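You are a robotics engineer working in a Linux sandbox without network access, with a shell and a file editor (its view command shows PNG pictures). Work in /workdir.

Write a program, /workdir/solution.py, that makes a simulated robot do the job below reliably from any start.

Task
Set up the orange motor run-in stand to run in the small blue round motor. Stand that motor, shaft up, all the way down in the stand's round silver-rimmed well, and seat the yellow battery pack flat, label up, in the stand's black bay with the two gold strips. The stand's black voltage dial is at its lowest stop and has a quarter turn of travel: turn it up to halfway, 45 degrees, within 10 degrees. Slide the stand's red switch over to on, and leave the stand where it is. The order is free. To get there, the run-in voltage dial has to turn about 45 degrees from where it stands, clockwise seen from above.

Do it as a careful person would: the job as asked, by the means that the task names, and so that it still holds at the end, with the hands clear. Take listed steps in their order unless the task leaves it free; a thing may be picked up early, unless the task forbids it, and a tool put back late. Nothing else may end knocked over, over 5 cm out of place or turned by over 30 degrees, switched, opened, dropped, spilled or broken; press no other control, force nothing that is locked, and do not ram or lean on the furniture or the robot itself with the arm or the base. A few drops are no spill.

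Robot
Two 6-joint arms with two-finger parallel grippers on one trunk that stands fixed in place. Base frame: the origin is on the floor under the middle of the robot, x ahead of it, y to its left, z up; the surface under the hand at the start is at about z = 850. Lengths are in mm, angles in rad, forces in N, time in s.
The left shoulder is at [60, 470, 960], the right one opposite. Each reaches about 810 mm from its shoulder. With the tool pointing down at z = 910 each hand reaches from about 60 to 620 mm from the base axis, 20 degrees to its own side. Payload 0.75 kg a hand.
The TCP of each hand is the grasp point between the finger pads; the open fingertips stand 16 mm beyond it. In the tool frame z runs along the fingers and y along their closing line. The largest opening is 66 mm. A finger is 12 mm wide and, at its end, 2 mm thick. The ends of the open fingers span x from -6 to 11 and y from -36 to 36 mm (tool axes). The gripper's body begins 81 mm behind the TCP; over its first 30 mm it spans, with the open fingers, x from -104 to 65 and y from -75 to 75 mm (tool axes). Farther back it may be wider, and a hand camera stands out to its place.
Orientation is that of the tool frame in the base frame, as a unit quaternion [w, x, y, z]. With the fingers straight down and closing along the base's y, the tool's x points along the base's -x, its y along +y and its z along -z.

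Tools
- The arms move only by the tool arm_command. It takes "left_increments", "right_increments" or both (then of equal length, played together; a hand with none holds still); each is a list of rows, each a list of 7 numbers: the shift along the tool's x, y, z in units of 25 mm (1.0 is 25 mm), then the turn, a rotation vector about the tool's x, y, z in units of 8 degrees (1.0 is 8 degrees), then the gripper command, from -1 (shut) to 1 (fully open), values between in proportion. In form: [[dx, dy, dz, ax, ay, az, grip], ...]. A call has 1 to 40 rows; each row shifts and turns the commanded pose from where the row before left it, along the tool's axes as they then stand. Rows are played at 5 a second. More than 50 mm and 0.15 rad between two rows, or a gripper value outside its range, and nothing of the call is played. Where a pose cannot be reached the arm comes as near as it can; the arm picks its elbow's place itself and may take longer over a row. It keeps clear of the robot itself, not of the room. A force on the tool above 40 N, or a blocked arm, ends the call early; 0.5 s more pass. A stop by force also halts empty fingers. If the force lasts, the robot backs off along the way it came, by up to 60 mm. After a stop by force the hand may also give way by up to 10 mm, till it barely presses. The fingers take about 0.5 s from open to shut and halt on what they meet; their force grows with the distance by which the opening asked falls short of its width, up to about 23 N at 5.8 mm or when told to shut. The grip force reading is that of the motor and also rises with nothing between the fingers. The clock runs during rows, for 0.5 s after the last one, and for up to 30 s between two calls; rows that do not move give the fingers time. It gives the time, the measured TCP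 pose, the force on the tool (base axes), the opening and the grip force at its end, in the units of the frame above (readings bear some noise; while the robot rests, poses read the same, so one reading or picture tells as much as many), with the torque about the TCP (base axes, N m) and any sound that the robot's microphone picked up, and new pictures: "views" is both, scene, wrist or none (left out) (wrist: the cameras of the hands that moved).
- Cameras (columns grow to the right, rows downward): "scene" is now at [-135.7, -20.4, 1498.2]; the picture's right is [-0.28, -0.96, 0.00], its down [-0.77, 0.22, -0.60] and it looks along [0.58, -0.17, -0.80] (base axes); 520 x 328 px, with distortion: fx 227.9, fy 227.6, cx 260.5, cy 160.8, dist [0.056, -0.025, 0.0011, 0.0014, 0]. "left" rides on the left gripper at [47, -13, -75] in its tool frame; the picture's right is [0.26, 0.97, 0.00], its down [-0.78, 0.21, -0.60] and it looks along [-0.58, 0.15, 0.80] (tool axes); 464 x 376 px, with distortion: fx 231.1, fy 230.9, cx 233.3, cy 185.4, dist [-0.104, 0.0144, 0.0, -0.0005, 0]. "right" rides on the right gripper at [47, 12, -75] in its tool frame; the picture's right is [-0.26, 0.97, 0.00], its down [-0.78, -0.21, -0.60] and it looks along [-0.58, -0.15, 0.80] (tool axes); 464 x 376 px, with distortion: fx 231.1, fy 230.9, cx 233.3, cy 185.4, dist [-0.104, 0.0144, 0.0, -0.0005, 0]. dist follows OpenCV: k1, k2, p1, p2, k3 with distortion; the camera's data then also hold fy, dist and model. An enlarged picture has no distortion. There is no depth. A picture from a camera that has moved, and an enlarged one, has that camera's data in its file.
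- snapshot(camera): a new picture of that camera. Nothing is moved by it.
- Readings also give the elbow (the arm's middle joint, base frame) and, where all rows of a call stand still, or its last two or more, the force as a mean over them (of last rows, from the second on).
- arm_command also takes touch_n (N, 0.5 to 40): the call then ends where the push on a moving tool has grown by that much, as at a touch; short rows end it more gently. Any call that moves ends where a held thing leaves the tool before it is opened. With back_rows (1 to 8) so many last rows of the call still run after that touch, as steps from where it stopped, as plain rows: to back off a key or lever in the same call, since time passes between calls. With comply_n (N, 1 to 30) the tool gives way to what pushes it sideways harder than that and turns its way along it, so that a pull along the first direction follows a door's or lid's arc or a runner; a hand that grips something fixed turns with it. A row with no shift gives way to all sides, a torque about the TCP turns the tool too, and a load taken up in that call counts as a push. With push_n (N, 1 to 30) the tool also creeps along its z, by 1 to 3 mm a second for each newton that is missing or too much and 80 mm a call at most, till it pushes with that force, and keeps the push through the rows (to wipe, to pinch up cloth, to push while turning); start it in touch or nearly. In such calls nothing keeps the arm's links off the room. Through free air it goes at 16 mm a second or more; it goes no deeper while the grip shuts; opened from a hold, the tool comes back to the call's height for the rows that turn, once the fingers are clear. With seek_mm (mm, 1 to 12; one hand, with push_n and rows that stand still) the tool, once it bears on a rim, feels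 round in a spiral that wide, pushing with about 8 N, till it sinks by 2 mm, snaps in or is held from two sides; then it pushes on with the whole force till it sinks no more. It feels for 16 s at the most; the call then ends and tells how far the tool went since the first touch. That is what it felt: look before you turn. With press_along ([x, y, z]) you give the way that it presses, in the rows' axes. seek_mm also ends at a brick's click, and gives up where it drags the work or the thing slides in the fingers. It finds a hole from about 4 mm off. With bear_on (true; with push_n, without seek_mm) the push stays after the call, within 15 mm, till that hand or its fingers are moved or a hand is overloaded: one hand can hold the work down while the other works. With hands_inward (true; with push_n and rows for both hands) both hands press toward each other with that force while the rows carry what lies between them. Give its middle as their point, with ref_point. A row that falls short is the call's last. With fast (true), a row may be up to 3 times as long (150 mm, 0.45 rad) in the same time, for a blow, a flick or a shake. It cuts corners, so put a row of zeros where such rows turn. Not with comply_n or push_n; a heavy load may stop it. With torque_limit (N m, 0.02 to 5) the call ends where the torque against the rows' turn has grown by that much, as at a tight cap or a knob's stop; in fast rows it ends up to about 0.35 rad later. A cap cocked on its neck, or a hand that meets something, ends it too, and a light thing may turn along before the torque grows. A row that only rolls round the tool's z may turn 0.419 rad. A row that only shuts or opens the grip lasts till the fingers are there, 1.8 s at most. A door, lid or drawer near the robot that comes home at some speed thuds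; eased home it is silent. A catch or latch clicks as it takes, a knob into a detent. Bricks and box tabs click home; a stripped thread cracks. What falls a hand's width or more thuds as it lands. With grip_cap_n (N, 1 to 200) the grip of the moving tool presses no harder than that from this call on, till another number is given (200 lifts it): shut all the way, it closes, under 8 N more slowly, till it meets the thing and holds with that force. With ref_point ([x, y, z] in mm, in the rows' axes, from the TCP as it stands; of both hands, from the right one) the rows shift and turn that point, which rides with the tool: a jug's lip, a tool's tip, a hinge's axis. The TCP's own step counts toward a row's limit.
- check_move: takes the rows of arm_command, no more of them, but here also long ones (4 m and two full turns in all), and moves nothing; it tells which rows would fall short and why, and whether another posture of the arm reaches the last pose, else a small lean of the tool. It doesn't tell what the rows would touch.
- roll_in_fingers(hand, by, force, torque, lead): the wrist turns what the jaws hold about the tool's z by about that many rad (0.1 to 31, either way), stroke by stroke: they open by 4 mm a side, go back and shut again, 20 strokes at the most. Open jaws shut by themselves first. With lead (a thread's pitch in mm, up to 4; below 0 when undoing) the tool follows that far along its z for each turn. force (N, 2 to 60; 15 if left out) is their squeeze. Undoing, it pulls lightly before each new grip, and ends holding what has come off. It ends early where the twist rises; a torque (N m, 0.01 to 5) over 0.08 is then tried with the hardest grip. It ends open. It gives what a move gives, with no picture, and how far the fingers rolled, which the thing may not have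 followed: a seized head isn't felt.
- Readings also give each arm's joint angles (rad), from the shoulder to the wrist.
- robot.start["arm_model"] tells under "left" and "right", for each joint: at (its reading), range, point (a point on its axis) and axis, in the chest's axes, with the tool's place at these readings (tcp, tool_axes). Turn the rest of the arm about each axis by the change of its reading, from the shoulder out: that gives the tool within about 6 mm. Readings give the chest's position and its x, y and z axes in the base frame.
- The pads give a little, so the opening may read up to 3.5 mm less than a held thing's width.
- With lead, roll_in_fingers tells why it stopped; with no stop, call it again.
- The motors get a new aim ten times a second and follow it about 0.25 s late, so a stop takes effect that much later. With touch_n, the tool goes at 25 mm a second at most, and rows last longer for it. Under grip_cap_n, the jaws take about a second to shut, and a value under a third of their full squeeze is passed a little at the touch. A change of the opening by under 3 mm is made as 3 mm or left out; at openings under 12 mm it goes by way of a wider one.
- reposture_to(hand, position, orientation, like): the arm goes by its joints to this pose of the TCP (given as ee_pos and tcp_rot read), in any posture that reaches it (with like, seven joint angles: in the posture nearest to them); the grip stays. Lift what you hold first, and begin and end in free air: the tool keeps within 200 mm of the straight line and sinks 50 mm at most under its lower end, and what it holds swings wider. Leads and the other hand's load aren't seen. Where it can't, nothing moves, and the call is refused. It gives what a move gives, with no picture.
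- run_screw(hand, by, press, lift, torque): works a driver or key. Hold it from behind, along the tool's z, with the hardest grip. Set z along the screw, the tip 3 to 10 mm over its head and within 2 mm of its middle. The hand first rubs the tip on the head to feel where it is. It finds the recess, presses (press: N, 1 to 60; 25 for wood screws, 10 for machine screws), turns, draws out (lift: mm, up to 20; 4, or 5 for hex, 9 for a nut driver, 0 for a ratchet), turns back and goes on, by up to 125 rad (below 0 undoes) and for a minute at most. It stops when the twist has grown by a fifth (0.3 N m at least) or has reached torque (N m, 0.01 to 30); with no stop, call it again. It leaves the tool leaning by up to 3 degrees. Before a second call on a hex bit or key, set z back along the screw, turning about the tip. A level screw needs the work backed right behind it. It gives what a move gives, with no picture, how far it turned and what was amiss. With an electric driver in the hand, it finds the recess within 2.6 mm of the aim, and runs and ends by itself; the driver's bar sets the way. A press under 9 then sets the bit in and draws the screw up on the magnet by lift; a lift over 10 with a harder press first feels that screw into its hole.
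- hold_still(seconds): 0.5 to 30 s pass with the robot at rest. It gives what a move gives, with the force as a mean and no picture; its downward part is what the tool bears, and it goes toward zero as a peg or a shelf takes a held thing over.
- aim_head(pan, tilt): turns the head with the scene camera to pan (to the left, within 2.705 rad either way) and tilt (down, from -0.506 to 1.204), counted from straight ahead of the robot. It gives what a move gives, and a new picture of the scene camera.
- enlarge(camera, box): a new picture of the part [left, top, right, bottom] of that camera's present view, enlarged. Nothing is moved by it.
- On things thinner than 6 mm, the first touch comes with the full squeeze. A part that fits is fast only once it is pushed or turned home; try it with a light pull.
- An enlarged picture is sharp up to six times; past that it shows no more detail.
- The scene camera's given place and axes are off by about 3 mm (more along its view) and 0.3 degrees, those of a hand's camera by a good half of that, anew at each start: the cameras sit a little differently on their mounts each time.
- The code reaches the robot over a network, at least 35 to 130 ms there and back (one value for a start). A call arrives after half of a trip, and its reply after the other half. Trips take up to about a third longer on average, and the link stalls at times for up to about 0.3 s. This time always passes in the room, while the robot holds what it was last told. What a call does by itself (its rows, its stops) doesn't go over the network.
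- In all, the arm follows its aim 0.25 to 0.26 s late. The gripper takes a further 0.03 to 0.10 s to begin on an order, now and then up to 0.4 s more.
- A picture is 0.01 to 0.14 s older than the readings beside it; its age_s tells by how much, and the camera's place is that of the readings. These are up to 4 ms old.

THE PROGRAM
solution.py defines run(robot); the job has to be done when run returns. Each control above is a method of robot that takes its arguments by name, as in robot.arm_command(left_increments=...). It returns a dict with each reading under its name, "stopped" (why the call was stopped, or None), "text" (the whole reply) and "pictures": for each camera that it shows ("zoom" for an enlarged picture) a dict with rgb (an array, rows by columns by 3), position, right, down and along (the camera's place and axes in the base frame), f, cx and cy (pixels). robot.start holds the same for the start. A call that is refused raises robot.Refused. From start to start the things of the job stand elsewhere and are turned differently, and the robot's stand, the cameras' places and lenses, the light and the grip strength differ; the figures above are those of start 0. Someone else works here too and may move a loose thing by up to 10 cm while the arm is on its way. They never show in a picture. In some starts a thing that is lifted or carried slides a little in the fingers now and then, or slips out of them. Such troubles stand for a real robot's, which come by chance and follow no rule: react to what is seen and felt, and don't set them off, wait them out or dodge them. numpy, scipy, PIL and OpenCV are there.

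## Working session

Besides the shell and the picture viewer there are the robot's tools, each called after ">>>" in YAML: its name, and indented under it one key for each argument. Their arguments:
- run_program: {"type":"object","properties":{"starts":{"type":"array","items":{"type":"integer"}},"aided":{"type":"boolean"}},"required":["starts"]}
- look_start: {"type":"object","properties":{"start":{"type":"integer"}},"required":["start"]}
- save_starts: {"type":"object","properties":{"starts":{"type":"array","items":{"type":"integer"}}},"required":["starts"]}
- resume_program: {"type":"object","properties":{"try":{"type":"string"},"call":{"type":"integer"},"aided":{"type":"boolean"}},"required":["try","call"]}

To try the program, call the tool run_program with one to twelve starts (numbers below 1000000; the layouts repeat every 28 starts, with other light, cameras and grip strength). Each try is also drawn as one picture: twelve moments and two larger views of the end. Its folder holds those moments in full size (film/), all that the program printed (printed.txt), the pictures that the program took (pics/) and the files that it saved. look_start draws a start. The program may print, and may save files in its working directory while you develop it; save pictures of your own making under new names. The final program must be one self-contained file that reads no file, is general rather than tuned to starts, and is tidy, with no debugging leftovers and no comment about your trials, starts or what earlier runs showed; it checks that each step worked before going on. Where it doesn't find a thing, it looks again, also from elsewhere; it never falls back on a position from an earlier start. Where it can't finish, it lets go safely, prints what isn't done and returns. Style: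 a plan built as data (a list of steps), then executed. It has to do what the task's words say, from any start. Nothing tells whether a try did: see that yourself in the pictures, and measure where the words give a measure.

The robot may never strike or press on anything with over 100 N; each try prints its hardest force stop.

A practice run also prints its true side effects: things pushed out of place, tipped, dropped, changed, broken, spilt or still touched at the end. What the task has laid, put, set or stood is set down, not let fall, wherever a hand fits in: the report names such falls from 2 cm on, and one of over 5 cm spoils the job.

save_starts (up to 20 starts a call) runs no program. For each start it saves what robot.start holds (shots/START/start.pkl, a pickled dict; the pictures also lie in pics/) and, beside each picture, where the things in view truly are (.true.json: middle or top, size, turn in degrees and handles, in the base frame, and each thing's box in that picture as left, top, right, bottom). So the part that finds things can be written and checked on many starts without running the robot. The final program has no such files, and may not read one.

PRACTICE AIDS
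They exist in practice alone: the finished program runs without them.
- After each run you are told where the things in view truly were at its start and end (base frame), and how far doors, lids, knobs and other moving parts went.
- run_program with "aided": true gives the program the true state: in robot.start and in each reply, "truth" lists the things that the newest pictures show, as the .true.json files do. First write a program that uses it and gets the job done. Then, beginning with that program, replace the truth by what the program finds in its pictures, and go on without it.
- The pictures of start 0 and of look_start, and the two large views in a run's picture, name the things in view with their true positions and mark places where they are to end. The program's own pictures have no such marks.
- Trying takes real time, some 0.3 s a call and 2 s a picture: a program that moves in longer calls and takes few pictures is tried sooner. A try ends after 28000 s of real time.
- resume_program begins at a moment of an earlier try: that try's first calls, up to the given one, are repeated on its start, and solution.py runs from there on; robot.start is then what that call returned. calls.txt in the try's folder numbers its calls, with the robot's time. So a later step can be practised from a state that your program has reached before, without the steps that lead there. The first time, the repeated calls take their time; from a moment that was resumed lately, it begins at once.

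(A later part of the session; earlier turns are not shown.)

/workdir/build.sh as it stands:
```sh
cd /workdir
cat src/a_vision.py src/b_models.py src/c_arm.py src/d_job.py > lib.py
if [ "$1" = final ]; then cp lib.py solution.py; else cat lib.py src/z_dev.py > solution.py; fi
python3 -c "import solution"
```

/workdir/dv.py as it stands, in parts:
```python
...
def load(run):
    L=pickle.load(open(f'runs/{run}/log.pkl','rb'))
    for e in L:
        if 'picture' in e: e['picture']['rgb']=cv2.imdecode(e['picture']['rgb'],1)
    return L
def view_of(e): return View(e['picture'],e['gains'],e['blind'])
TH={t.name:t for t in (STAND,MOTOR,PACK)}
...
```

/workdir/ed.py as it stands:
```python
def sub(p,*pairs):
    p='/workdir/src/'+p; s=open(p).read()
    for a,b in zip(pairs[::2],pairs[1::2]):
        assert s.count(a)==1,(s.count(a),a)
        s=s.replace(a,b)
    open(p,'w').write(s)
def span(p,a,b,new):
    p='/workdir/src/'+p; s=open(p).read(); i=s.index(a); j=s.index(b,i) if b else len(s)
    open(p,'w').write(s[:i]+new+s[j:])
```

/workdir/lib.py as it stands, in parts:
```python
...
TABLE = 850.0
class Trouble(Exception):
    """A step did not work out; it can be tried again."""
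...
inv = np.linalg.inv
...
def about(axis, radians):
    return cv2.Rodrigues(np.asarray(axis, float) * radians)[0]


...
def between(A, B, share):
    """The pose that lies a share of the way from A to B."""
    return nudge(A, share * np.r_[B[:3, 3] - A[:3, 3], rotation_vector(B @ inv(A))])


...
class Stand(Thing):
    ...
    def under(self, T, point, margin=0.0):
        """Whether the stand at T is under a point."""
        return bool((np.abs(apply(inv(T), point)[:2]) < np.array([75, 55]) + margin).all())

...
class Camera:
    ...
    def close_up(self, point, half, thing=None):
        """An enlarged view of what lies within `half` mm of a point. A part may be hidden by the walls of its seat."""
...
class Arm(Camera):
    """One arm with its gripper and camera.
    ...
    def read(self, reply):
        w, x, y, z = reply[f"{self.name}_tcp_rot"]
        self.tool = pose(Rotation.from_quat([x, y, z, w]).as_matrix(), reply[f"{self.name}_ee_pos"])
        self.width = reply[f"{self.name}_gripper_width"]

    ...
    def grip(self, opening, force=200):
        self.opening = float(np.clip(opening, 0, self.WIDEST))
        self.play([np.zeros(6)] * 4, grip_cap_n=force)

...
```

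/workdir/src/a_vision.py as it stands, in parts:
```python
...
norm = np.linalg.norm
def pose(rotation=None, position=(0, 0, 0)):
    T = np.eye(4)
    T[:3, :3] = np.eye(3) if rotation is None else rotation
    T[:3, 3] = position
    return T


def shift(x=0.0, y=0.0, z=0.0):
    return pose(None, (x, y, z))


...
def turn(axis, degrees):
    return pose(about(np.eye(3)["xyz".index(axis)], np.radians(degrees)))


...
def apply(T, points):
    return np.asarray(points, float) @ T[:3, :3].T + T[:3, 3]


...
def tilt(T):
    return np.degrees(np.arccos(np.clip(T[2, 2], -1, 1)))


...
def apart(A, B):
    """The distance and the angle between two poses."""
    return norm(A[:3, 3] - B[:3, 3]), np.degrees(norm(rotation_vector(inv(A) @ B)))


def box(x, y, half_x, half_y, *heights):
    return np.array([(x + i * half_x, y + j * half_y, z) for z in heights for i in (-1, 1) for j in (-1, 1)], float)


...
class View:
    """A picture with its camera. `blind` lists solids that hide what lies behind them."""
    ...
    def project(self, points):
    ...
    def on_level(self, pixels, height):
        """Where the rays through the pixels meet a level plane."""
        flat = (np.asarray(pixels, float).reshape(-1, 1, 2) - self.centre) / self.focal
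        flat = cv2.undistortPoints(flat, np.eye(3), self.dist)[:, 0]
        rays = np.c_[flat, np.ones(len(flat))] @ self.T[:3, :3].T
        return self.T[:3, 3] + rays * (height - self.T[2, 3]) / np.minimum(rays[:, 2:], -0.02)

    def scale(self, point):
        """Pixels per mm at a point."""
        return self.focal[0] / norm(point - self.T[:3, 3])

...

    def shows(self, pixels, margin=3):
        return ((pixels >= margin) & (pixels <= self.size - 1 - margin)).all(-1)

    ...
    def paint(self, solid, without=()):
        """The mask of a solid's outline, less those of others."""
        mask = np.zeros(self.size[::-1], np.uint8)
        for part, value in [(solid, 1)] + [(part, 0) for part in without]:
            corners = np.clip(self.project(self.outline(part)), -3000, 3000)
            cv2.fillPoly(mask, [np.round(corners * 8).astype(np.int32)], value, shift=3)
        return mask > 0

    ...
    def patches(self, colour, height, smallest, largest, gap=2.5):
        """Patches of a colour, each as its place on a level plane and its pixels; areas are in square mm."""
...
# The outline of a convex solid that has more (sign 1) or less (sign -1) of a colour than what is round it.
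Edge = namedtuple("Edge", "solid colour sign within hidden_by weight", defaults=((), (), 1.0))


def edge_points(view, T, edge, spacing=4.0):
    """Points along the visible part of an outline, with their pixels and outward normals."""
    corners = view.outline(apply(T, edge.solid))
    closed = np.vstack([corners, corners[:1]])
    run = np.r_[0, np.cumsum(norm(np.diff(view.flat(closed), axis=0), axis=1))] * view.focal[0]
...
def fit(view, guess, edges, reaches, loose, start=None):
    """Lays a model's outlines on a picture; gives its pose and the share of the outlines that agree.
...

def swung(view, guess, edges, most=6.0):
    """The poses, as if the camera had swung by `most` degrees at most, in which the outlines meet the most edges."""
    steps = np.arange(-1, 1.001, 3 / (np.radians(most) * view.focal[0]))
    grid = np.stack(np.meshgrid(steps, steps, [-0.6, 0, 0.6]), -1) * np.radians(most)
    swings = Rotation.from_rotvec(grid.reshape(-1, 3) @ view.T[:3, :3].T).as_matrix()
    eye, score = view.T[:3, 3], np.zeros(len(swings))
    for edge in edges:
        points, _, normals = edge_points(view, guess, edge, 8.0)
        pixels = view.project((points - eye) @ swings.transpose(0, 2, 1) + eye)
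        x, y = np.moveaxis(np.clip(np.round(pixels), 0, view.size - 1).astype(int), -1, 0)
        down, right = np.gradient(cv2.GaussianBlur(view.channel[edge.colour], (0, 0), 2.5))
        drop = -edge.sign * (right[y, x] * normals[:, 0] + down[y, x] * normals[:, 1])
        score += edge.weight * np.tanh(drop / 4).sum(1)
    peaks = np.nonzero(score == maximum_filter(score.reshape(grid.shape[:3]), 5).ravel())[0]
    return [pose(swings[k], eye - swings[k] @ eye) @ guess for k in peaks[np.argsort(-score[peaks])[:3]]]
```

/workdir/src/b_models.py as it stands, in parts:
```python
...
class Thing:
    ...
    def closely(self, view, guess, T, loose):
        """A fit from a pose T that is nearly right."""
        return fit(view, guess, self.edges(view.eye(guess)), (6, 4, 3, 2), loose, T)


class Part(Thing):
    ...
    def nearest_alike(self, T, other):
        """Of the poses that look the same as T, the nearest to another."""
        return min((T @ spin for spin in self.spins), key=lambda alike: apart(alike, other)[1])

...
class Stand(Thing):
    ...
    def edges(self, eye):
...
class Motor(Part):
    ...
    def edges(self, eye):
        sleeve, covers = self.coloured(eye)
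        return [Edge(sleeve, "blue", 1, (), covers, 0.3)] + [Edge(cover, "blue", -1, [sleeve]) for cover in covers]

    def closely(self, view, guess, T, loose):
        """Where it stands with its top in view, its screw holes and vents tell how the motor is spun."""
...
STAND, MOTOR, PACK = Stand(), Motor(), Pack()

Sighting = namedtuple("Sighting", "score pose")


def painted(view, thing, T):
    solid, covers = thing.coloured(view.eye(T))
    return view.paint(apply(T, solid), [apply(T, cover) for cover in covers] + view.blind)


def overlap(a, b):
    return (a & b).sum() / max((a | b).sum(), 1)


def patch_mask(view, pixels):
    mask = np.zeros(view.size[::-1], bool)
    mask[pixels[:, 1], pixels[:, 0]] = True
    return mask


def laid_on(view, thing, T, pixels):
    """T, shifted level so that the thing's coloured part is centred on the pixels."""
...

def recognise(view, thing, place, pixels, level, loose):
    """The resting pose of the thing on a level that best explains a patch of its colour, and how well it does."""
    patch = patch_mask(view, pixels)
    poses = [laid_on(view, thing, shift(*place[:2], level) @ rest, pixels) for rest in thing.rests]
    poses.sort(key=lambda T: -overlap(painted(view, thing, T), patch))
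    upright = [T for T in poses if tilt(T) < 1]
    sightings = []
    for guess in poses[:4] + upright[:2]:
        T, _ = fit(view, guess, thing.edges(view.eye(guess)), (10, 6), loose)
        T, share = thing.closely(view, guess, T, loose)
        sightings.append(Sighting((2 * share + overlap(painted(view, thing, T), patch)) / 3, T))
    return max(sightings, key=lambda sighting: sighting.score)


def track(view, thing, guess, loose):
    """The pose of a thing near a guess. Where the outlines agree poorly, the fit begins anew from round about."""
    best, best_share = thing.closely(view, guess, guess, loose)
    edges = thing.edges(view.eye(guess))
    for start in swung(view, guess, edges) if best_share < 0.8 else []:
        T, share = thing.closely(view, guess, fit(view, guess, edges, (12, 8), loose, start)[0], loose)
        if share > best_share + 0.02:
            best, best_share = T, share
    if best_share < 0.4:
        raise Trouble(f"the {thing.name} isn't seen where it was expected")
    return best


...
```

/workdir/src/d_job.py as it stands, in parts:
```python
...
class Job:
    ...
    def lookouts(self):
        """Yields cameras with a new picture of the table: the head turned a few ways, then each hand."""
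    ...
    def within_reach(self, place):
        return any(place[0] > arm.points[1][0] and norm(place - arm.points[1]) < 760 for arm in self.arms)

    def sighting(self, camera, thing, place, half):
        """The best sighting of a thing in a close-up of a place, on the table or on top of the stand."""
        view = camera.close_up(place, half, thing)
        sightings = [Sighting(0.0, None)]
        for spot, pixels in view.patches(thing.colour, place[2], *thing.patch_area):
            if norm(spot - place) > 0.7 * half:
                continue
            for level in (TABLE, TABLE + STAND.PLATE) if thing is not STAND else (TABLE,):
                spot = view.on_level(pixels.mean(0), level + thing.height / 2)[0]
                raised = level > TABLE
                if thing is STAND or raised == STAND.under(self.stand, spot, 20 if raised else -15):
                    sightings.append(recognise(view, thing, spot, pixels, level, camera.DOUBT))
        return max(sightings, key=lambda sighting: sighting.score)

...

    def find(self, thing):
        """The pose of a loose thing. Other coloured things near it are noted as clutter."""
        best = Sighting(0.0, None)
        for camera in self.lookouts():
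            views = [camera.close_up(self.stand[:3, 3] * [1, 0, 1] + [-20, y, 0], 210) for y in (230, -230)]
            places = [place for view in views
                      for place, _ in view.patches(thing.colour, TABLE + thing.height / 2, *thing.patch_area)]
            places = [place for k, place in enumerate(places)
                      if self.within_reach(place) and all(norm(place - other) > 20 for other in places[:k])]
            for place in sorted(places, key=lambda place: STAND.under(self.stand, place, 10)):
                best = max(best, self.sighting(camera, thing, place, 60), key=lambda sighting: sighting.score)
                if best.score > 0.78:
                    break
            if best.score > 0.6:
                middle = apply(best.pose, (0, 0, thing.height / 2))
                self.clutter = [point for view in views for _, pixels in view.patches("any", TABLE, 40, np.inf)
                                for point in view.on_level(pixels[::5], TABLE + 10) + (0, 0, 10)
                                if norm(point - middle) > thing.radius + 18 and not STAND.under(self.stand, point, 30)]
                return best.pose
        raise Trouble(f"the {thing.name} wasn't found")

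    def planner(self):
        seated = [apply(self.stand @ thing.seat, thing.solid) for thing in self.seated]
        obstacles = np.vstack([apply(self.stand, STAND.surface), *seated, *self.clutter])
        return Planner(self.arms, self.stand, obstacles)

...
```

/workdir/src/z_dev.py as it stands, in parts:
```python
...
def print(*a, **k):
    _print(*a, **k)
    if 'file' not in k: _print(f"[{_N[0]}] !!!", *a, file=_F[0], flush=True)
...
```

```bash
cd /workdir && cp -r src src_v2 && python3 - <<'E'
from ed import *
span('a_vision.py','def swung(',None,'''def swung(view, guess, edges, most):
    """The three poses in which the outlines meet the most edges, as if the camera had swung by `most` mm at most."""
    eye = view.T[:3, 3]
    steps = np.arange(-1, 1.001, 3 / (most * view.scale(guess[:3, 3])))
    grid = np.stack(np.meshgrid(steps, steps, [-0.6, 0, 0.6]), -1) * most / norm(guess[:3, 3] - eye)
    swings = Rotation.from_rotvec(grid.reshape(-1, 3) @ view.T[:3, :3].T).as_matrix()
    score = np.zeros(len(swings))
    for edge in edges:
        points, _, normals = edge_points(view, guess, edge, 8.0)
        pixels = view.project((points - eye) @ swings.transpose(0, 2, 1) + eye)
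        x, y = np.moveaxis(np.clip(np.round(pixels), 0, view.size - 1).astype(int), -1, 0)
        down, right = view.slopes(edge.colour)
        drop = -edge.sign * (right[y, x] * normals[:, 0] + down[y, x] * normals[:, 1])
        score += edge.weight * np.tanh(drop / 4).sum(1)
    peaks = np.nonzero(score == maximum_filter(score.reshape(grid.shape[:3]), 5).ravel())[0]
    return [Sighting(score[k], pose(swings[k], eye - swings[k] @ eye) @ guess)
            for k in peaks[np.argsort(-score[peaks])[:3]]]
''')
sub('a_vision.py','''    def shows(self''','''    def slopes(self, name):
        """How a channel, smoothed, grows downward and to the right."""
        if ("slopes", name) not in self.channel:
            self.channel["slopes", name] = np.gradient(cv2.GaussianBlur(self.channel[name], (0, 0), 2.5))
        return self.channel["slopes", name]

    def shows(self''',
'''defaults=((), (), 1.0))
''','''defaults=((), (), 1.0))
Sighting = namedtuple("Sighting", "score pose")


def best_of(sightings):
    return max(sightings, key=lambda sighting: sighting.score)
''')
sub('b_models.py','''
Sighting = namedtuple("Sighting", "score pose")
''','')
span('b_models.py','def recognise(','def track(','''def recognise(view, thing, place, pixels, level, loose):
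    """The resting pose of the thing on a level that best explains a patch of its colour, and how well it does.

    Glare may wash out much of the colour, so the upright poses are also ranked by their outlines alone.
    """
    def refined(guess, start=None):
        T, _ = fit(view, guess, thing.edges(view.eye(guess)), (10, 6), loose, start)
        T, share = thing.closely(view, guess, T, loose)
        return Sighting((2 * share + overlap(painted(view, thing, T), patch)) / 3, T)

    patch = patch_mask(view, pixels)
    poses = [laid_on(view, thing, shift(*place[:2], level) @ rest, pixels) for rest in thing.rests]
    poses.sort(key=lambda T: -overlap(painted(view, thing, T), patch))
    upright = [(T, swung(view, T, thing.edges(view.eye(T)), 16)[0]) for T in poses if tilt(T) < 1]
    upright.sort(key=lambda pair: -pair[1].score)
    best = best_of([refined(T) for T in poses[:4]] + [refined(T, start.pose) for T, start in upright[:3]])
    return best_of([best, refined(best.pose @ turn("z", 180))])


''')
sub('b_models.py','for start in swung(view, guess, edges) if','for _, start in swung(view, guess, edges, 18) if')
sub('d_job.py','return max(sightings, key=lambda sighting: sighting.score)','return best_of(sightings)',
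'best = max(best, self.sighting(camera, thing, place, 60), key=lambda sighting: sighting.score)','best = best_of([best, self.sighting(camera, thing, place, 60)])')
E
sh build.sh && cat src_v2/a_vision.py src_v2/b_models.py > old.py && cat > t10.py <<'E'
from dv import *
import sys,time,old
name=sys.argv[1]; glare=float(sys.argv[2]); th=TH[name]; oth={t.name:t for t in (old.STAND,old.MOTOR,old.PACK)}[name]
bad=[0,0]; n=0; tt=[0,0]
for run in sorted(sum([glob.glob('runs/'+g+'*') for g in sys.argv[3:]],[])):
    L=load(run[5:]); out=[]
    for e in L:
        if e['kind']=='recognise' and e['thing']==name and (e['score']>0.6 or glare==0):
            v=view_of(e); place,pixels,level,loose=e['args'][:4]; ref=e['T']
            if glare:
                m=cv2.GaussianBlur(v.paint(apply(ref,box(0,0,13.9,23,17))).astype(np.float32),(0,0),1.0)[...,None]*glare
                p=dict(e['picture']); p['rgb']=(p['rgb']*(1-m)+255*m).astype(np.uint8); v=View(p,e['gains'],e['blind'])
                ps=[(norm(s-place),s,px) for s,px in v.patches(th.colour,place[2],*th.patch_area) if norm(s-place)<40]
                if not ps: out.append('%d nopatch'%e['n']); continue
                _,place,pixels=min(ps,key=lambda a:a[0]); place=v.on_level(pixels.mean(0),level+th.height/2)[0]
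            r=[]; n+=1
            for k,(f,t) in enumerate(((old.recognise,oth),(recognise,th))):
                t0=time.time(); s,T=f(v,t,place,pixels,level,loose); tt[k]+=time.time()-t0
                d,a=apart(T if th is STAND else th.nearest_alike(T,ref),ref); ok=d<5 and a<8; bad[k]+=not ok
                r.append('%.2f%s'%(s,'' if ok else '(%.0f,%.0f)'%(d,a)))
            out.append('%d%s '%(e['n'],'H' if loose[1]<1 else 'w')+'>'.join(r))
    print(run[5:],' | '.join(out),flush=True)
print(n,bad,np.array(tt)/n)
E
(python3 t10.py "battery pack" 0 013 014 > v/o1.txt &  python3 t10.py "battery pack" 0.9 013 014 > v/o2.txt; wait); cat v/o1.txt v/o2.txt
```

```text
013_start10 8H 0.81>0.81 | 12w 0.92>0.92
013_start11 8H 0.78>0.78 | 12w 0.84>0.84
013_start12 8H 0.76>0.76 | 11w 0.79>0.79
013_start13 8H 0.80>0.80 | 12w 0.89>0.89
013_start15 8H 0.86>0.86 | 12w 0.74>0.74
013_start6 8H 0.63>0.63 | 9H 0.30>0.30 | 10H 0.29>0.30(6,180) | 14w 0.69>0.69
013_start8 8H 0.79>0.79 | 12w 0.78>0.78
013_start9 8H 0.88>0.88 | 12w 0.79>0.79
014_start0 8H 0.85>0.85 | 12w 0.80>0.80
014_start1 8H 0.85>0.85 | 12w 0.74>0.74
014_start14 8H 0.73>0.73 | 12w 0.85>0.85 | 48H 0.85>0.87 | 52w 0.73>0.73
014_start16 8H 0.77>0.77 | 12w 0.88>0.88
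014_start17 8H 0.82>0.82 | 12w 0.86>0.86
014_start18 8H 0.86>0.86 | 12w 0.80>0.80
014_start19 8H 0.82>0.82 | 11w 0.81>0.81 | 46H 0.80>0.80 | 50w 0.54>0.64(0,179) | 57w 0.81>0.81 | 64w 0.55>0.64(0,180) | 71w 0.79>0.79 | 81H 0.80>0.80 | 85w 0.56>0.64(0,180) | 92w 0.82>0.82 | 99w 0.23>0.70(7,90) | 108H 0.80>0.80 | 112w 0.56>0.64(0,180) | 119w 0.79>0.79 | 126w 0.77>0.77
014_start2 8H 0.94>0.94 | 12w 0.91>0.91
014_start3 8H 0.78>0.78 | 12w 0.75>0.75
014_start4 8H 0.87>0.87 | 11w 0.81>0.81 | 51H 0.89>0.89 | 54w 0.86>0.86
014_start5 8H 0.85>0.85 | 11w 0.71>0.71 | 44H 0.87>0.87 | 57H 0.85>0.85 | 61w 0.72>0.72
014_start7 10H 0.67>0.67 | 12H 0.32>0.35(7,178) | 12H 0.33>0.34(6,180) | 15w 0.80>0.80
64 [0, 8] [0.38 0.68]
013_start10 8H 0.28(9,89)>0.54(0,180) | 12w 0.59(3,180)>0.61
013_start11 8H 0.21(8,89)>0.45(0,180) | 12w 0.49(3,180)>0.52(4,180)
013_start12 8H 0.27(30,120)>0.52 | 11w 0.42(2,180)>0.44
013_start13 8H 0.27(6,75)>0.48(0,180) | 12w 0.54(3,180)>0.57
013_start15 8H 0.26(27,121)>0.52(0,180) | 12 nopatch
013_start6 8 nopatch | 14 nopatch
013_start8 8 nopatch | 12w 0.44(4,179)>0.45
013_start9 8H 0.22(28,119)>0.53(0,179) | 12w 0.45(5,179)>0.48(5,3)
014_start0 8H 0.26(28,120)>0.50 | 12w 0.31(17,89)>0.50
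014_start1 8H 0.20(28,120)>0.38 | 12 nopatch
014_start14 8H 0.25(31,120)>0.47(0,180) | 12w 0.51>0.54(4,180) | 48H 0.23(24,178)>0.51 | 52 nopatch
014_start16 8H 0.24(29,120)>0.39(0,180) | 12w 0.49(2,180)>0.52
014_start17 8H 0.25(29,121)>0.43(0,180) | 12w 0.38(3,180)>0.54
014_start18 8H 0.40(1,179)>0.40(1,179) | 12w 0.51(3,180)>0.51(3,180)
014_start19 8H 0.25(28,120)>0.51(0,180) | 11w 0.50>0.53(5,180) | 46H 0.27(22,180)>0.50 | 57w 0.53>0.56(2,178) | 71w 0.52>0.58(1,179) | 81H 0.27(22,180)>0.50 | 92w 0.57>0.57 | 108H 0.26(22,180)>0.50 | 119w 0.56>0.56(1,179) | 126 nopatch
014_start2 8H 0.31(21,180)>0.48(0,180) | 12w 0.53(3,180)>0.55
014_start3 8H 0.21(24,90)>0.41(0,180) | 12 nopatch
014_start4 8H 0.25(31,120)>0.51(0,180) | 11w 0.44(6,1)>0.46(7,180) | 51H 0.26(21,180)>0.43 | 54w 0.21(29,120)>0.51
014_start5 8H 0.24(29,119)>0.44 | 11w 0.46>0.49(5,180) | 44H 0.28(27,120)>0.49(0,180) | 57H 0.22(29,121)>0.46 | 61 nopatch
014_start7 10H 0.34>0.47 | 15 nopatch
45 [37, 24] [0.36 0.68]
```

```bash
cd /workdir && (python3 t10.py "motor" 0 013 014 > v/o1.txt &  python3 t10.py "stand" 0 013 014 > v/o2.txt; wait); cat v/o1.txt v/o2.txt; grep -h "recognise motor 0.[2-4]" runs/01[34]*/dev.txt; python3 t6.py stand 15 013 014 | tail -8
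```

```text
013_start10 66H 0.92>0.92 | 69w 0.83>0.83
013_start11 60H 0.92>0.92 | 63w 0.98>0.98
013_start12 56H 0.88>0.88 | 59w 0.85>0.85
013_start13 61H 0.93>0.93 | 64w 0.94>0.94 | 89H 0.93>0.93 | 92w 0.95>0.95
013_start15 61H 0.87>0.88 | 64w 0.84>0.84
013_start6 93H 0.91>0.92 | 96w 0.95>0.95
013_start8 66H 0.85>0.86 | 69w 0.86>0.86
013_start9 65H 0.88>0.88 | 68w 0.84>0.85
014_start0 64H 0.88>0.88 | 67w 0.85>0.85
014_start1 60H 0.84>0.84 | 63w 0.84>0.84
014_start14 100H 0.91>0.91 | 103w 0.98>0.98
014_start16 61H 0.92>0.92 | 64w 0.98>0.98
014_start17 63H 0.92>0.92 | 66w 0.94>0.95
014_start18 61H 0.89>0.89 | 64w 0.86>0.86
014_start19 175H 0.32>0.32 | 175H 0.29>0.33(4,8) | 176H 0.87>0.87 | 179w 0.95>0.95
014_start2 60H 0.32>0.40(8,4) | 61H 0.93>0.93 | 64w 0.96>0.96 | 89H 0.30>0.30 | 90H 0.94>0.94 | 93w 0.95>0.95
014_start3 62H 0.93>0.93 | 65w 0.95>0.95
014_start4 102H 0.42>0.42 | 103H 0.93>0.93 | 106w 0.97>0.97
014_start5 113H 0.86>0.86 | 116w 0.86>0.86
014_start7 63H 0.82>0.82 | 66w 0.79>0.79
49 [0, 2] [0.18 0.23]
013_start10 4H 0.94>0.94 | 170H 0.88>0.88
013_start11 4H 0.89>0.89 | 155H 0.79>0.79
013_start12 4H 0.95>0.95 | 146H 0.88>0.88
013_start13 4H 0.86>0.86 | 85H 0.81>0.81 | 196H 0.81>0.81
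013_start15 4H 0.96>0.96 | 156H 0.87>0.87
013_start6 4H 0.88>0.88 | 183H 0.79>0.79
013_start8 4H 0.94>0.94 | 184H 0.86>0.86
013_start9 4H 0.94>0.94 | 155H 0.87>0.87
014_start0 4H 0.96>0.96 | 154H 0.86>0.86
014_start1 4H 0.95>0.95 | 150H 0.86>0.86
014_start14 4H 0.92>0.92 | 196H 0.84>0.84
014_start16 4H 0.76>0.76 | 151H 0.74>0.74
014_start17 4H 0.94>0.94 | 165H 0.87>0.87
014_start18 4H 0.96>0.96 | 166H 0.87>0.87
014_start19 4H 0.86>0.86 | 77H 0.84>0.84 | 104H 0.85>0.85 | 270H 0.78>0.78
014_start2 4H 0.95>0.95 | 85H 0.90>0.90 | 185H 0.88>0.88
014_start3 4H 0.95>0.95 | 152H 0.87>0.87
014_start4 4H 0.95>0.95 | 195H 0.88>0.88
014_start5 4H 0.90>0.90 | 53H 0.90>0.90 | 203H 0.80>0.80
014_start7 4H 0.13>0.14 | 6H 0.76>0.76 | 177H 0.12>0.12(11,8) | 178H 0.68>0.68
47 [0, 1] [0.36 1.02]
[175]   recognise motor 0.32 [ 647.  -164.2  862.2] tilt 90 hd -71
[175]   recognise motor 0.29 [ 610.2 -193.5  862.2] tilt 90 hd 112
[60]   recognise motor 0.32 [ 586.9 -156.9  862.2] tilt 90 hd 28
[89]   recognise motor 0.30 [ 618.6 -150.7  862.2] tilt 90 hd 119
[102]   recognise motor 0.42 [ 642.4 -210.4  862.2] tilt 90 hd 62
014_start17 9/9 100 99 98 1s
014_start18 9/9 100 100 99 1s
014_start19 9/9 98 97 98 1s
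014_start2 9/9 99 100 96 1s
014_start3 9/9 98 100 100 1s
014_start4 9/9 97 99 100 1s
014_start5 9/9 95 98 93 2s
014_start7 9/9 94 93 95 2s
```

```bash
cd /workdir && python3 - <<'E'
from ed import *
span('d_job.py','    def find(self, thing):','    def planner(self):','''    def survey(self, camera, thing):
        """The best sighting of a loose thing on the table, and points on the other coloured things there."""
        views = [camera.close_up(self.stand[:3, 3] * [1, 0, 1] + [-20, y, 0], 210) for y in (230, -230)]
        places = [place for view in views
                  for place, _ in view.patches(thing.colour, TABLE + thing.height / 2, *thing.patch_area)]
        places = [place for k, place in enumerate(places)
                  if self.within_reach(place) and all(norm(place - other) > 20 for other in places[:k])]
        best = Sighting(0.0, np.eye(4))
        for place in sorted(places, key=lambda place: STAND.under(self.stand, place, 10)):
            if best.score < 0.78:
                best = best_of([best, self.sighting(camera, thing, place, 60)])
        middle = apply(best.pose, (0, 0, thing.height / 2))
        return best, [point for view in views for _, pixels in view.patches("any", TABLE, 40, np.inf)
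                      for point in view.on_level(pixels[::5], TABLE + 10) + (0, 0, 10)
                      if norm(point - middle) > thing.radius + 18 and not STAND.under(self.stand, point, 30)]

    def find(self, thing):
        """The pose of a loose thing. Unless it is seen clearly, it is also looked for from elsewhere."""
        surveys = []
        for camera in self.lookouts():
            surveys.append(self.survey(camera, thing))
            (score, T), self.clutter = max(surveys, key=lambda survey: survey[0].score)
            if score > 0.6:
                break
        if score < 0.48:
            raise Trouble(f"the {thing.name} wasn't found")
        return T

''')
s=open('/workdir/src/z_dev.py').read()
s+='''
# forced drops, to practise the recoveries
DROPS = []
_travel = Arm.travel; _todo = []
def _tr(s, target, height):
    if s.load and _todo and _todo[0][0] == s.load[0].name[:3]:
        name, where, dx, dy, dz, tip = _todo.pop(0); thing = s.load[0]
        if where == 'here': target = s.tool
        elif where == 'half': target = between(s.tool, target, 0.5)
        T = shift(dx, dy, dz) @ target
        c = shift(*(T @ inv(s.load[1].grasp))[:3, 3]); T = c @ pose(about(T[:3, 1] if tip[0] == 'y' else np.cross(T[:3, 1], [0, 0, 1]) / norm(np.cross(T[:3, 1], [0, 0, 1])), np.radians(tip[1]))) @ inv(c) @ T
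        _travel(s, T, height if where != 'here' else 0); s.grip(s.width + 14); s.grip(0)
        raise Trouble(f'FORCED DROP {name} {where} {dx} {dy} {dz} {tip}')
    _travel(s, target, height)
Arm.travel = _tr
_run2 = run
def run(robot):
    if DROPS:
        k = int(open('/workdir/count.txt').read()) if 0 else int(round(sum(robot.start['left_ee_pos']) * 10))
        _todo.extend(DROPS[k % len(DROPS)])
    _run2(robot)
'''
open('/workdir/src/z_dev.py','w').write(s)
E
sed -i "s|^DROPS = .*|DROPS = [[('bat','goal',12,14,-10,('y',0)),('mot','half',0,0,0,('y',-40))],[('bat','half',0,0,10,('x',35)),('mot','goal',-14,8,-10,('y',0))]]|" src/z_dev.py; sed -i "s|k = int(open('/workdir/count.txt').read()) if 0 else |k = |" src/z_dev.py; sh build.sh
```

```text
(no output)
```

>>> run_program:
  starts: [22,23,24,25]

```text
start 22: the program ran to its end; ended at 265 s after 249 calls; force stops 0; side effects: none; picture: runs/015_start22/film.png
truly, at the start (base frame, mm): brushed motor middle [408.0, -274.0, 866.0], turned -160.0 degrees; run-in stand motor well top [420.0, -98.0, 876.0], turned -90.0 degrees; battery pack middle [411.0, 140.0, 858.0], turned 106.0 degrees; run-in stand pack bay top [414.0, 0.0, 878.0], turned -90.0 degrees; run-in voltage dial middle [374.0, -54.0, 884.0], turned to 0.0 degrees (shut 0.0, open 90.0); motor run-in stand middle [400.0, -50.0, 871.0], turned -90.0 degrees; battery pack middle [515.0, -80.0, 858.0], turned -10.0 degrees; brushed motor middle [590.0, 80.0, 866.0], turned -90.0 degrees; battery pack middle [580.0, -50.0, 858.0], turned -82.0 degrees; battery pack middle [520.0, -350.0, 858.0], turned -20.0 degrees; charger mode dial middle [620.0, -220.0, 894.0], turned to 0.0 degrees (shut 0.0, open 90.0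); charger start key middle [622.0, -258.0, 888.0], slid to -0.0 (shut 0.0, open 2.0); cross wrench middle [615.0, 221.0, 854.0], turned -104.0 degrees
truly, at the end (base frame, mm): brushed motor middle [420.0, -98.0, 892.0], turned 90.0 degrees; run-in stand motor well top [420.0, -99.0, 876.0], turned -90.0 degrees; battery pack middle [415.0, -1.0, 886.0], turned -90.0 degrees; run-in stand pack bay top [414.0, -1.0, 878.0], turned -90.0 degrees; run-in voltage dial middle [374.0, -55.0, 884.0], turned to 44.4 degrees (shut 0.0, open 90.0); run-in stand switch middle [371.0, -12.0, 880.0], slid to 8.0 (shut 0.0, open 8.0); battery pack middle [520.0, -350.0, 858.0], turned -20.0 degrees; ribbed front wheel middle [540.0, 400.0, 877.0], turned 0.0 degrees; front suspension arm middle [538.0, 437.0, 875.0], turned to -0.1 degrees (shut -2.0, open 11.0); front suspension arm middle [536.0, 514.0, 875.0], turned to -0.1 degrees (shut -2.0, open 11.0); motor shaft middle [420.0, -98.0, 913.0], turned to -30370.6 degrees (shut 0.0, open 360.0); ribbed front wheel middle [538.0, 548.0, 877.0], turned -3.0 degrees
truly, parts that move: run-in voltage dial turns from 0 (shut) to 90 (open) degrees: 0 at the start, 0 to 44.4 on the way, 44.4 at the end; charger mode dial turns from 0 (shut) to 90 (open) degrees: 0 at the start, 0 to 0 on the way, 0 at the end; charger start key slides from 0 (shut) to 2 (open) mm: -0 at the start, -0 to -0 on the way, -0 at the end; front suspension arm turns from -2 (shut) to 11 (open) degrees: -0.1 at the start, -0.1 to -0.1 on the way, -0.1 at the end; front suspension arm turns from -2 (shut) to 11 (open) degrees: -0.1 at the start, -0.1 to -0.1 on the way, -0.1 at the end; run-in stand switch slides from 0 (shut) to 8 (open) mm: 0 at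 the start, 0 to 8 on the way, 8 at the end; tie rod slides from -7 (shut) to 7 (open) mm: -0 at the start, -0 to -0 on the way, -0 at the end; steering knuckle turns from -25 (shut) to 25 (open) degrees: -0 at the start, -0 to -0 on the way, -0 at the end
Trouble before the battery pack lies in the bay: FORCED DROP bat goal 12 14 -10 ('y', 0)
Trouble before the motor stands in the well: the motor isn't seen where it was expected
Trouble before the motor stands in the well: FORCED DROP mot half 0 0 0 ('y', -40)
Trouble before the motor stands in the well: the right arm was stopped: stopped in row 6 (right hand): the held thing left the tool; the commanded pose is now the measured one
Done: the battery pack lies in the bay.
Done: the motor stands in the well.
Done: the dial is at halfway.
Done: the switch is on.
calls 249 t 263.0 cpu 26

start 23: the program ran to its end; ended at 357 s after 339 calls; force stops 0; side effects: none; picture: runs/015_start23/film.png
truly, at the start (base frame, mm): brushed motor middle [344.0, -292.0, 866.0], turned -114.0 degrees; run-in stand motor well top [420.0, -98.0, 876.0], turned -90.0 degrees; battery pack middle [419.0, 211.0, 858.0], turned -63.0 degrees; run-in stand pack bay top [414.0, 0.0, 878.0], turned -90.0 degrees; run-in voltage dial middle [374.0, -54.0, 884.0], turned to 0.0 degrees (shut 0.0, open 90.0); run-in stand switch middle [372.0, -3.0, 880.0], slid to 0.0 (shut 0.0, open 8.0); motor run-in stand middle [400.0, -50.0, 871.0], turned -90.0 degrees; battery pack middle [515.0, -80.0, 858.0], turned -10.0 degrees; battery pack middle [520.0, -350.0, 858.0], turned -20.0 degrees; charger mode dial middle [620.0, -220.0, 894.0], turned to 0.0 degrees (shut 0.0, open 90.0); charger start key middle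 [622.0, -258.0, 888.0], slid to -0.0 (shut 0.0, open 2.0); battery pack middle [580.0, -50.0, 858.0], turned -82.0 degrees; brushed motor middle [590.0, 80.0, 866.0], turned -90.0 degrees; pack charger middle [640.0, -210.0, 873.0], turned -90.0 degrees; cross wrench middle [615.0, 221.0, 854.0], turned -104.0 degrees
truly, at the end (base frame, mm): brushed motor middle [419.0, -99.0, 892.0], turned 91.0 degrees; run-in stand motor well top [419.0, -99.0, 876.0], turned -89.0 degrees; battery pack middle [413.0, -1.0, 886.0], turned -89.0 degrees; run-in stand pack bay top [413.0, -1.0, 878.0], turned -89.0 degrees; run-in voltage dial middle [373.0, -55.0, 884.0], turned to 46.2 degrees (shut 0.0, open 90.0); run-in stand switch middle [370.0, -12.0, 880.0], slid to 8.0 (shut 0.0, open 8.0); battery pack middle [520.0, -350.0, 858.0], turned -20.0 degrees; ribbed front wheel middle [540.0, 400.0, 877.0], turned 0.0 degrees; front suspension arm middle [538.0, 437.0, 875.0], turned to -0.1 degrees (shut -2.0, open 11.0); front suspension arm middle [536.0, 514.0, 875.0], turned to -0.1 degrees (shut -2.0, open 11.0); motor shaft middle [419.0, -99.0, 913.0], turned to -30914.5 degrees (shut 0.0, open 360.0); ribbed front wheel middle [538.0, 548.0, 877.0], turned -3.0 degrees
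truly, parts that move: run-in voltage dial turns from 0 (shut) to 90 (open) degrees: 0 at the start, 0 to 46.2 on the way, 46.2 at the end; run-in stand switch slides from 0 (shut) to 8 (open) mm: 0 at the start, 0 to 8 on the way, 8 at the end; charger mode dial turns from 0 (shut) to 90 (open) degrees: 0 at the start, 0 to 0 on the way, 0 at the end; charger start key slides from 0 (shut) to 2 (open) mm: -0 at the start, -0 to -0 on the way, -0 at the end; front suspension arm turns from -2 (shut) to 11 (open) degrees: -0.1 at the start, -0.1 to -0.1 on the way, -0.1 at the end; front suspension arm turns from -2 (shut) to 11 (open) degrees: -0.1 at the start, -0.1 to -0.1 on the way, -0.1 at the end; tie rod slides from -7 (shut) to 7 (open) mm: -0 at the start, -0 to -0 on the way, -0 at the end; steering knuckle turns from -25 (shut) to 25 (open) degrees: -0 at the start, -0 to -0 on the way, -0 at the end
Trouble before the battery pack lies in the bay: FORCED DROP bat goal 12 14 -10 ('y', 0)
Trouble before the motor stands in the well: FORCED DROP mot half 0 0 0 ('y', -40)
Trouble before the motor stands in the well: no hand can take the motor as it lies
Trouble before the motor stands in the well: the fingers missed the motor
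Done: the battery pack lies in the bay.
Done: the motor stands in the well.
Done: the dial is at halfway.
Done: the switch is on.
calls 339 t 355.7 cpu 40

start 24: the program ran to its end; ended at 607 s after 446 calls; force stops 0; side effects: none; picture: runs/015_start24/film.png
truly, at the start (base frame, mm): brushed motor middle [293.0, -158.0, 866.0], turned 170.0 degrees; run-in stand motor well top [420.0, -98.0, 876.0], turned -90.0 degrees; battery pack middle [441.0, 138.0, 858.0], turned -30.0 degrees; run-in stand pack bay top [414.0, 0.0, 878.0], turned -90.0 degrees; run-in voltage dial middle [374.0, -54.0, 884.0], turned to 0.0 degrees (shut 0.0, open 90.0); run-in stand switch middle [371.0, -3.0, 880.0], slid to 0.0 (shut 0.0, open 8.0); motor run-in stand middle [400.0, -50.0, 871.0], turned -90.0 degrees; battery pack middle [515.0, -80.0, 858.0], turned -10.0 degrees; brushed motor middle [590.0, 80.0, 866.0], turned -90.0 degrees; battery pack middle [580.0, -50.0, 858.0], turned -82.0 degrees; charger mode dial middle [620.0, -220.0, 894.0], turned to 0.0 degrees (shut 0.0, open 90.0); battery pack middle [520.0, -350.0, 858.0], turned -20.0 degrees; charger start key middle [622.0, -258.0, 888.0], slid to -0.0 (shut 0.0, open 2.0); cross wrench middle [615.0, 221.0, 854.0], turned -104.0 degrees
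truly, at the end (base frame, mm): brushed motor middle [291.0, 5.0, 862.0], turned 112.0 degrees; run-in stand motor well top [420.0, -98.0, 876.0], turned -90.0 degrees; battery pack middle [415.0, 0.0, 886.0], turned -90.0 degrees; run-in stand pack bay top [414.0, 0.0, 878.0], turned -90.0 degrees; run-in voltage dial middle [374.0, -54.0, 884.0], turned to 44.1 degrees (shut 0.0, open 90.0); run-in stand switch middle [371.0, -11.0, 880.0], slid to 8.0 (shut 0.0, open 8.0); battery pack middle [520.0, -350.0, 858.0], turned -20.0 degrees; ribbed front wheel middle [540.0, 400.0, 877.0], turned 0.0 degrees; front suspension arm middle [538.0, 437.0, 875.0], turned to -0.1 degrees (shut -2.0, open 11.0); front suspension arm middle [536.0, 514.0, 875.0], turned to -0.1 degrees (shut -2.0, open 11.0); ribbed front wheel middle [538.0, 548.0, 877.0], turned -3.0 degrees
truly, parts that move: run-in voltage dial turns from 0 (shut) to 90 (open) degrees: 0 at the start, 0 to 44.1 on the way, 44.1 at the end; run-in stand switch slides from 0 (shut) to 8 (open) mm: 0 at the start, 0 to 8 on the way, 8 at the end; charger mode dial turns from 0 (shut) to 90 (open) degrees: 0 at the start, 0 to 0 on the way, 0 at the end; charger start key slides from 0 (shut) to 2 (open) mm: -0 at the start, -0 to -0 on the way, -0 at the end; front suspension arm turns from -2 (shut) to 11 (open) degrees: -0.1 at the start, -0.1 to -0.1 on the way, -0.1 at the end; front suspension arm turns from -2 (shut) to 11 (open) degrees: -0.1 at the start, -0.1 to -0.1 on the way, -0.1 at the end; drag link slides from -6 (shut) to 6 (open) mm: -0 at the start, -0 to -0 on the way, -0 at the end; servo horn turns from -30 (shut) to 30 (open) degrees: -0 at the start, -0 to -0 on the way, -0 at the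 end
Trouble before the battery pack lies in the bay: FORCED DROP bat goal 12 14 -10 ('y', 0)
Trouble before the motor stands in the well: FORCED DROP mot half 0 0 0 ('y', -40)
Trouble before the motor stands in the well: the motor is no longer where it was seen
Trouble before the motor stands in the well: the motor is no longer where it was seen
Trouble before the motor stands in the well: the motor is no longer where it was seen
Trouble before the motor stands in the well: no hand can take the motor as it lies
Trouble before the motor stands in the well: the motor is no longer where it was seen
Trouble before the motor stands in the well: no hand can take the motor as it lies
Trouble before the motor stands in the well: no hand can take the motor as it lies
Trouble before the motor stands in the well: no hand can take the motor as it lies
Trouble before the motor stands in the well: no hand can take the motor as it lies
Trouble before the motor stands in the well: no hand can take the motor as it lies
Trouble before the motor stands in the well: no hand can take the motor as it lies
Done: the battery pack lies in the bay.
Not done: the motor stands in the well.
Done: the dial is at halfway.
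Done: the switch is on.
calls 446 t 606.8 cpu 95

start 25: the program ran to its end; ended at 2129 s after 1929 calls; force stops 0; side effects: none; picture: runs/015_start25/film.png
truly, at the start (base frame, mm): brushed motor middle [280.0, -304.0, 866.0], turned 60.0 degrees; run-in stand motor well top [420.0, -98.0, 876.0], turned -90.0 degrees; battery pack middle [354.0, 153.0, 858.0], turned -156.0 degrees; run-in stand pack bay top [414.0, 0.0, 878.0], turned -90.0 degrees; run-in voltage dial middle [374.0, -54.0, 884.0], turned to 0.0 degrees (shut 0.0, open 90.0); run-in stand switch middle [372.0, -3.0, 880.0], slid to 0.0 (shut 0.0, open 8.0); motor run-in stand middle [400.0, -50.0, 871.0], turned -90.0 degrees; battery pack middle [515.0, -80.0, 858.0], turned -10.0 degrees; battery pack middle [520.0, -350.0, 858.0], turned -20.0 degrees; charger mode dial middle [620.0, -220.0, 894.0], turned to 0.0 degrees (shut 0.0, open 90.0); charger start key middle [622.0, -258.0, 888.0], slid to -0.0 (shut 0.0, open 2.0); battery pack middle [580.0, -50.0, 858.0], turned -82.0 degrees; brushed motor middle [590.0, 80.0, 866.0], turned -90.0 degrees; pack charger middle [640.0, -210.0, 873.0], turned -90.0 degrees
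truly, at the end (base frame, mm): brushed motor middle [421.0, -98.0, 892.0], turned 90.0 degrees; run-in stand motor well top [420.0, -98.0, 876.0], turned -90.0 degrees; battery pack middle [300.0, 60.0, 858.0], turned 106.0 degrees; run-in stand pack bay top [414.0, 0.0, 878.0], turned -90.0 degrees; run-in voltage dial middle [374.0, -54.0, 884.0], turned to 45.3 degrees (shut 0.0, open 90.0); battery pack middle [520.0, -350.0, 858.0], turned -20.0 degrees; ribbed front wheel middle [540.0, 400.0, 877.0], turned 0.0 degrees; front suspension arm middle [538.0, 437.0, 875.0], turned to -0.1 degrees (shut -2.0, open 11.0); front suspension arm middle [536.0, 514.0, 875.0], turned to -0.1 degrees (shut -2.0, open 11.0); ribbed front wheel middle [538.0, 548.0, 877.0], turned -3.0 degrees
truly, parts that move: run-in voltage dial turns from 0 (shut) to 90 (open) degrees: 0 at the start, 0 to 45.3 on the way, 45.3 at the end; run-in stand switch slides from 0 (shut) to 8 (open) mm: 0 at the start, 0 to 8 on the way, 8 at the end; charger mode dial turns from 0 (shut) to 90 (open) degrees: 0 at the start, 0 to 0 on the way, 0 at the end; charger start key slides from 0 (shut) to 2 (open) mm: -0 at the start, -0 to -0 on the way, -0 at the end; front suspension arm turns from -2 (shut) to 11 (open) degrees: -0.1 at the start, -0.1 to -0.1 on the way, -0.1 at the end; front suspension arm turns from -2 (shut) to 11 (open) degrees: -0.1 at the start, -0.1 to -0.1 on the way, -0.1 at the end; tie rod slides from -7 (shut) to 7 (open) mm: -0 at the start, -0 to -0 on the way, -0 at the end; steering knuckle turns from -25 (shut) to 25 (open) degrees: -0 at the start, -0 to -0 on the way, -0 at the end
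Trouble before the battery pack lies in the bay: the battery pack is no longer where it was seen
Trouble before the battery pack lies in the bay: FORCED DROP bat half 0 0 10 ('x', 35)
Trouble before the battery pack lies in the bay: the battery pack didn't get to its seat
Trouble before the battery pack lies in the bay: the battery pack didn't get to its seat
Trouble before the battery pack lies in the bay: the battery pack didn't get to its seat
Trouble before the battery pack lies in the bay: the battery pack didn't get to its seat
Trouble before the motor stands in the well: FORCED DROP mot goal -14 8 -10 ('y', 0)
Trouble before the battery pack lies in the bay: no hand can take the battery pack as it lies
Trouble before the battery pack lies in the bay: the battery pack didn't get to its seat
Trouble before the battery pack lies in the bay: no hand can take the battery pack as it lies
Trouble before the battery pack lies in the bay: the battery pack didn't get to its seat
Trouble before the battery pack lies in the bay: no hand can take the battery pack as it lies
Trouble before the battery pack lies in the bay: it isn't clear how the battery pack lies
Not done: the battery pack lies in the bay.
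Done: the motor stands in the well.
Done: the dial is at halfway.
Done: the switch is on.
calls 1929 t 2128.6 cpu 294
```

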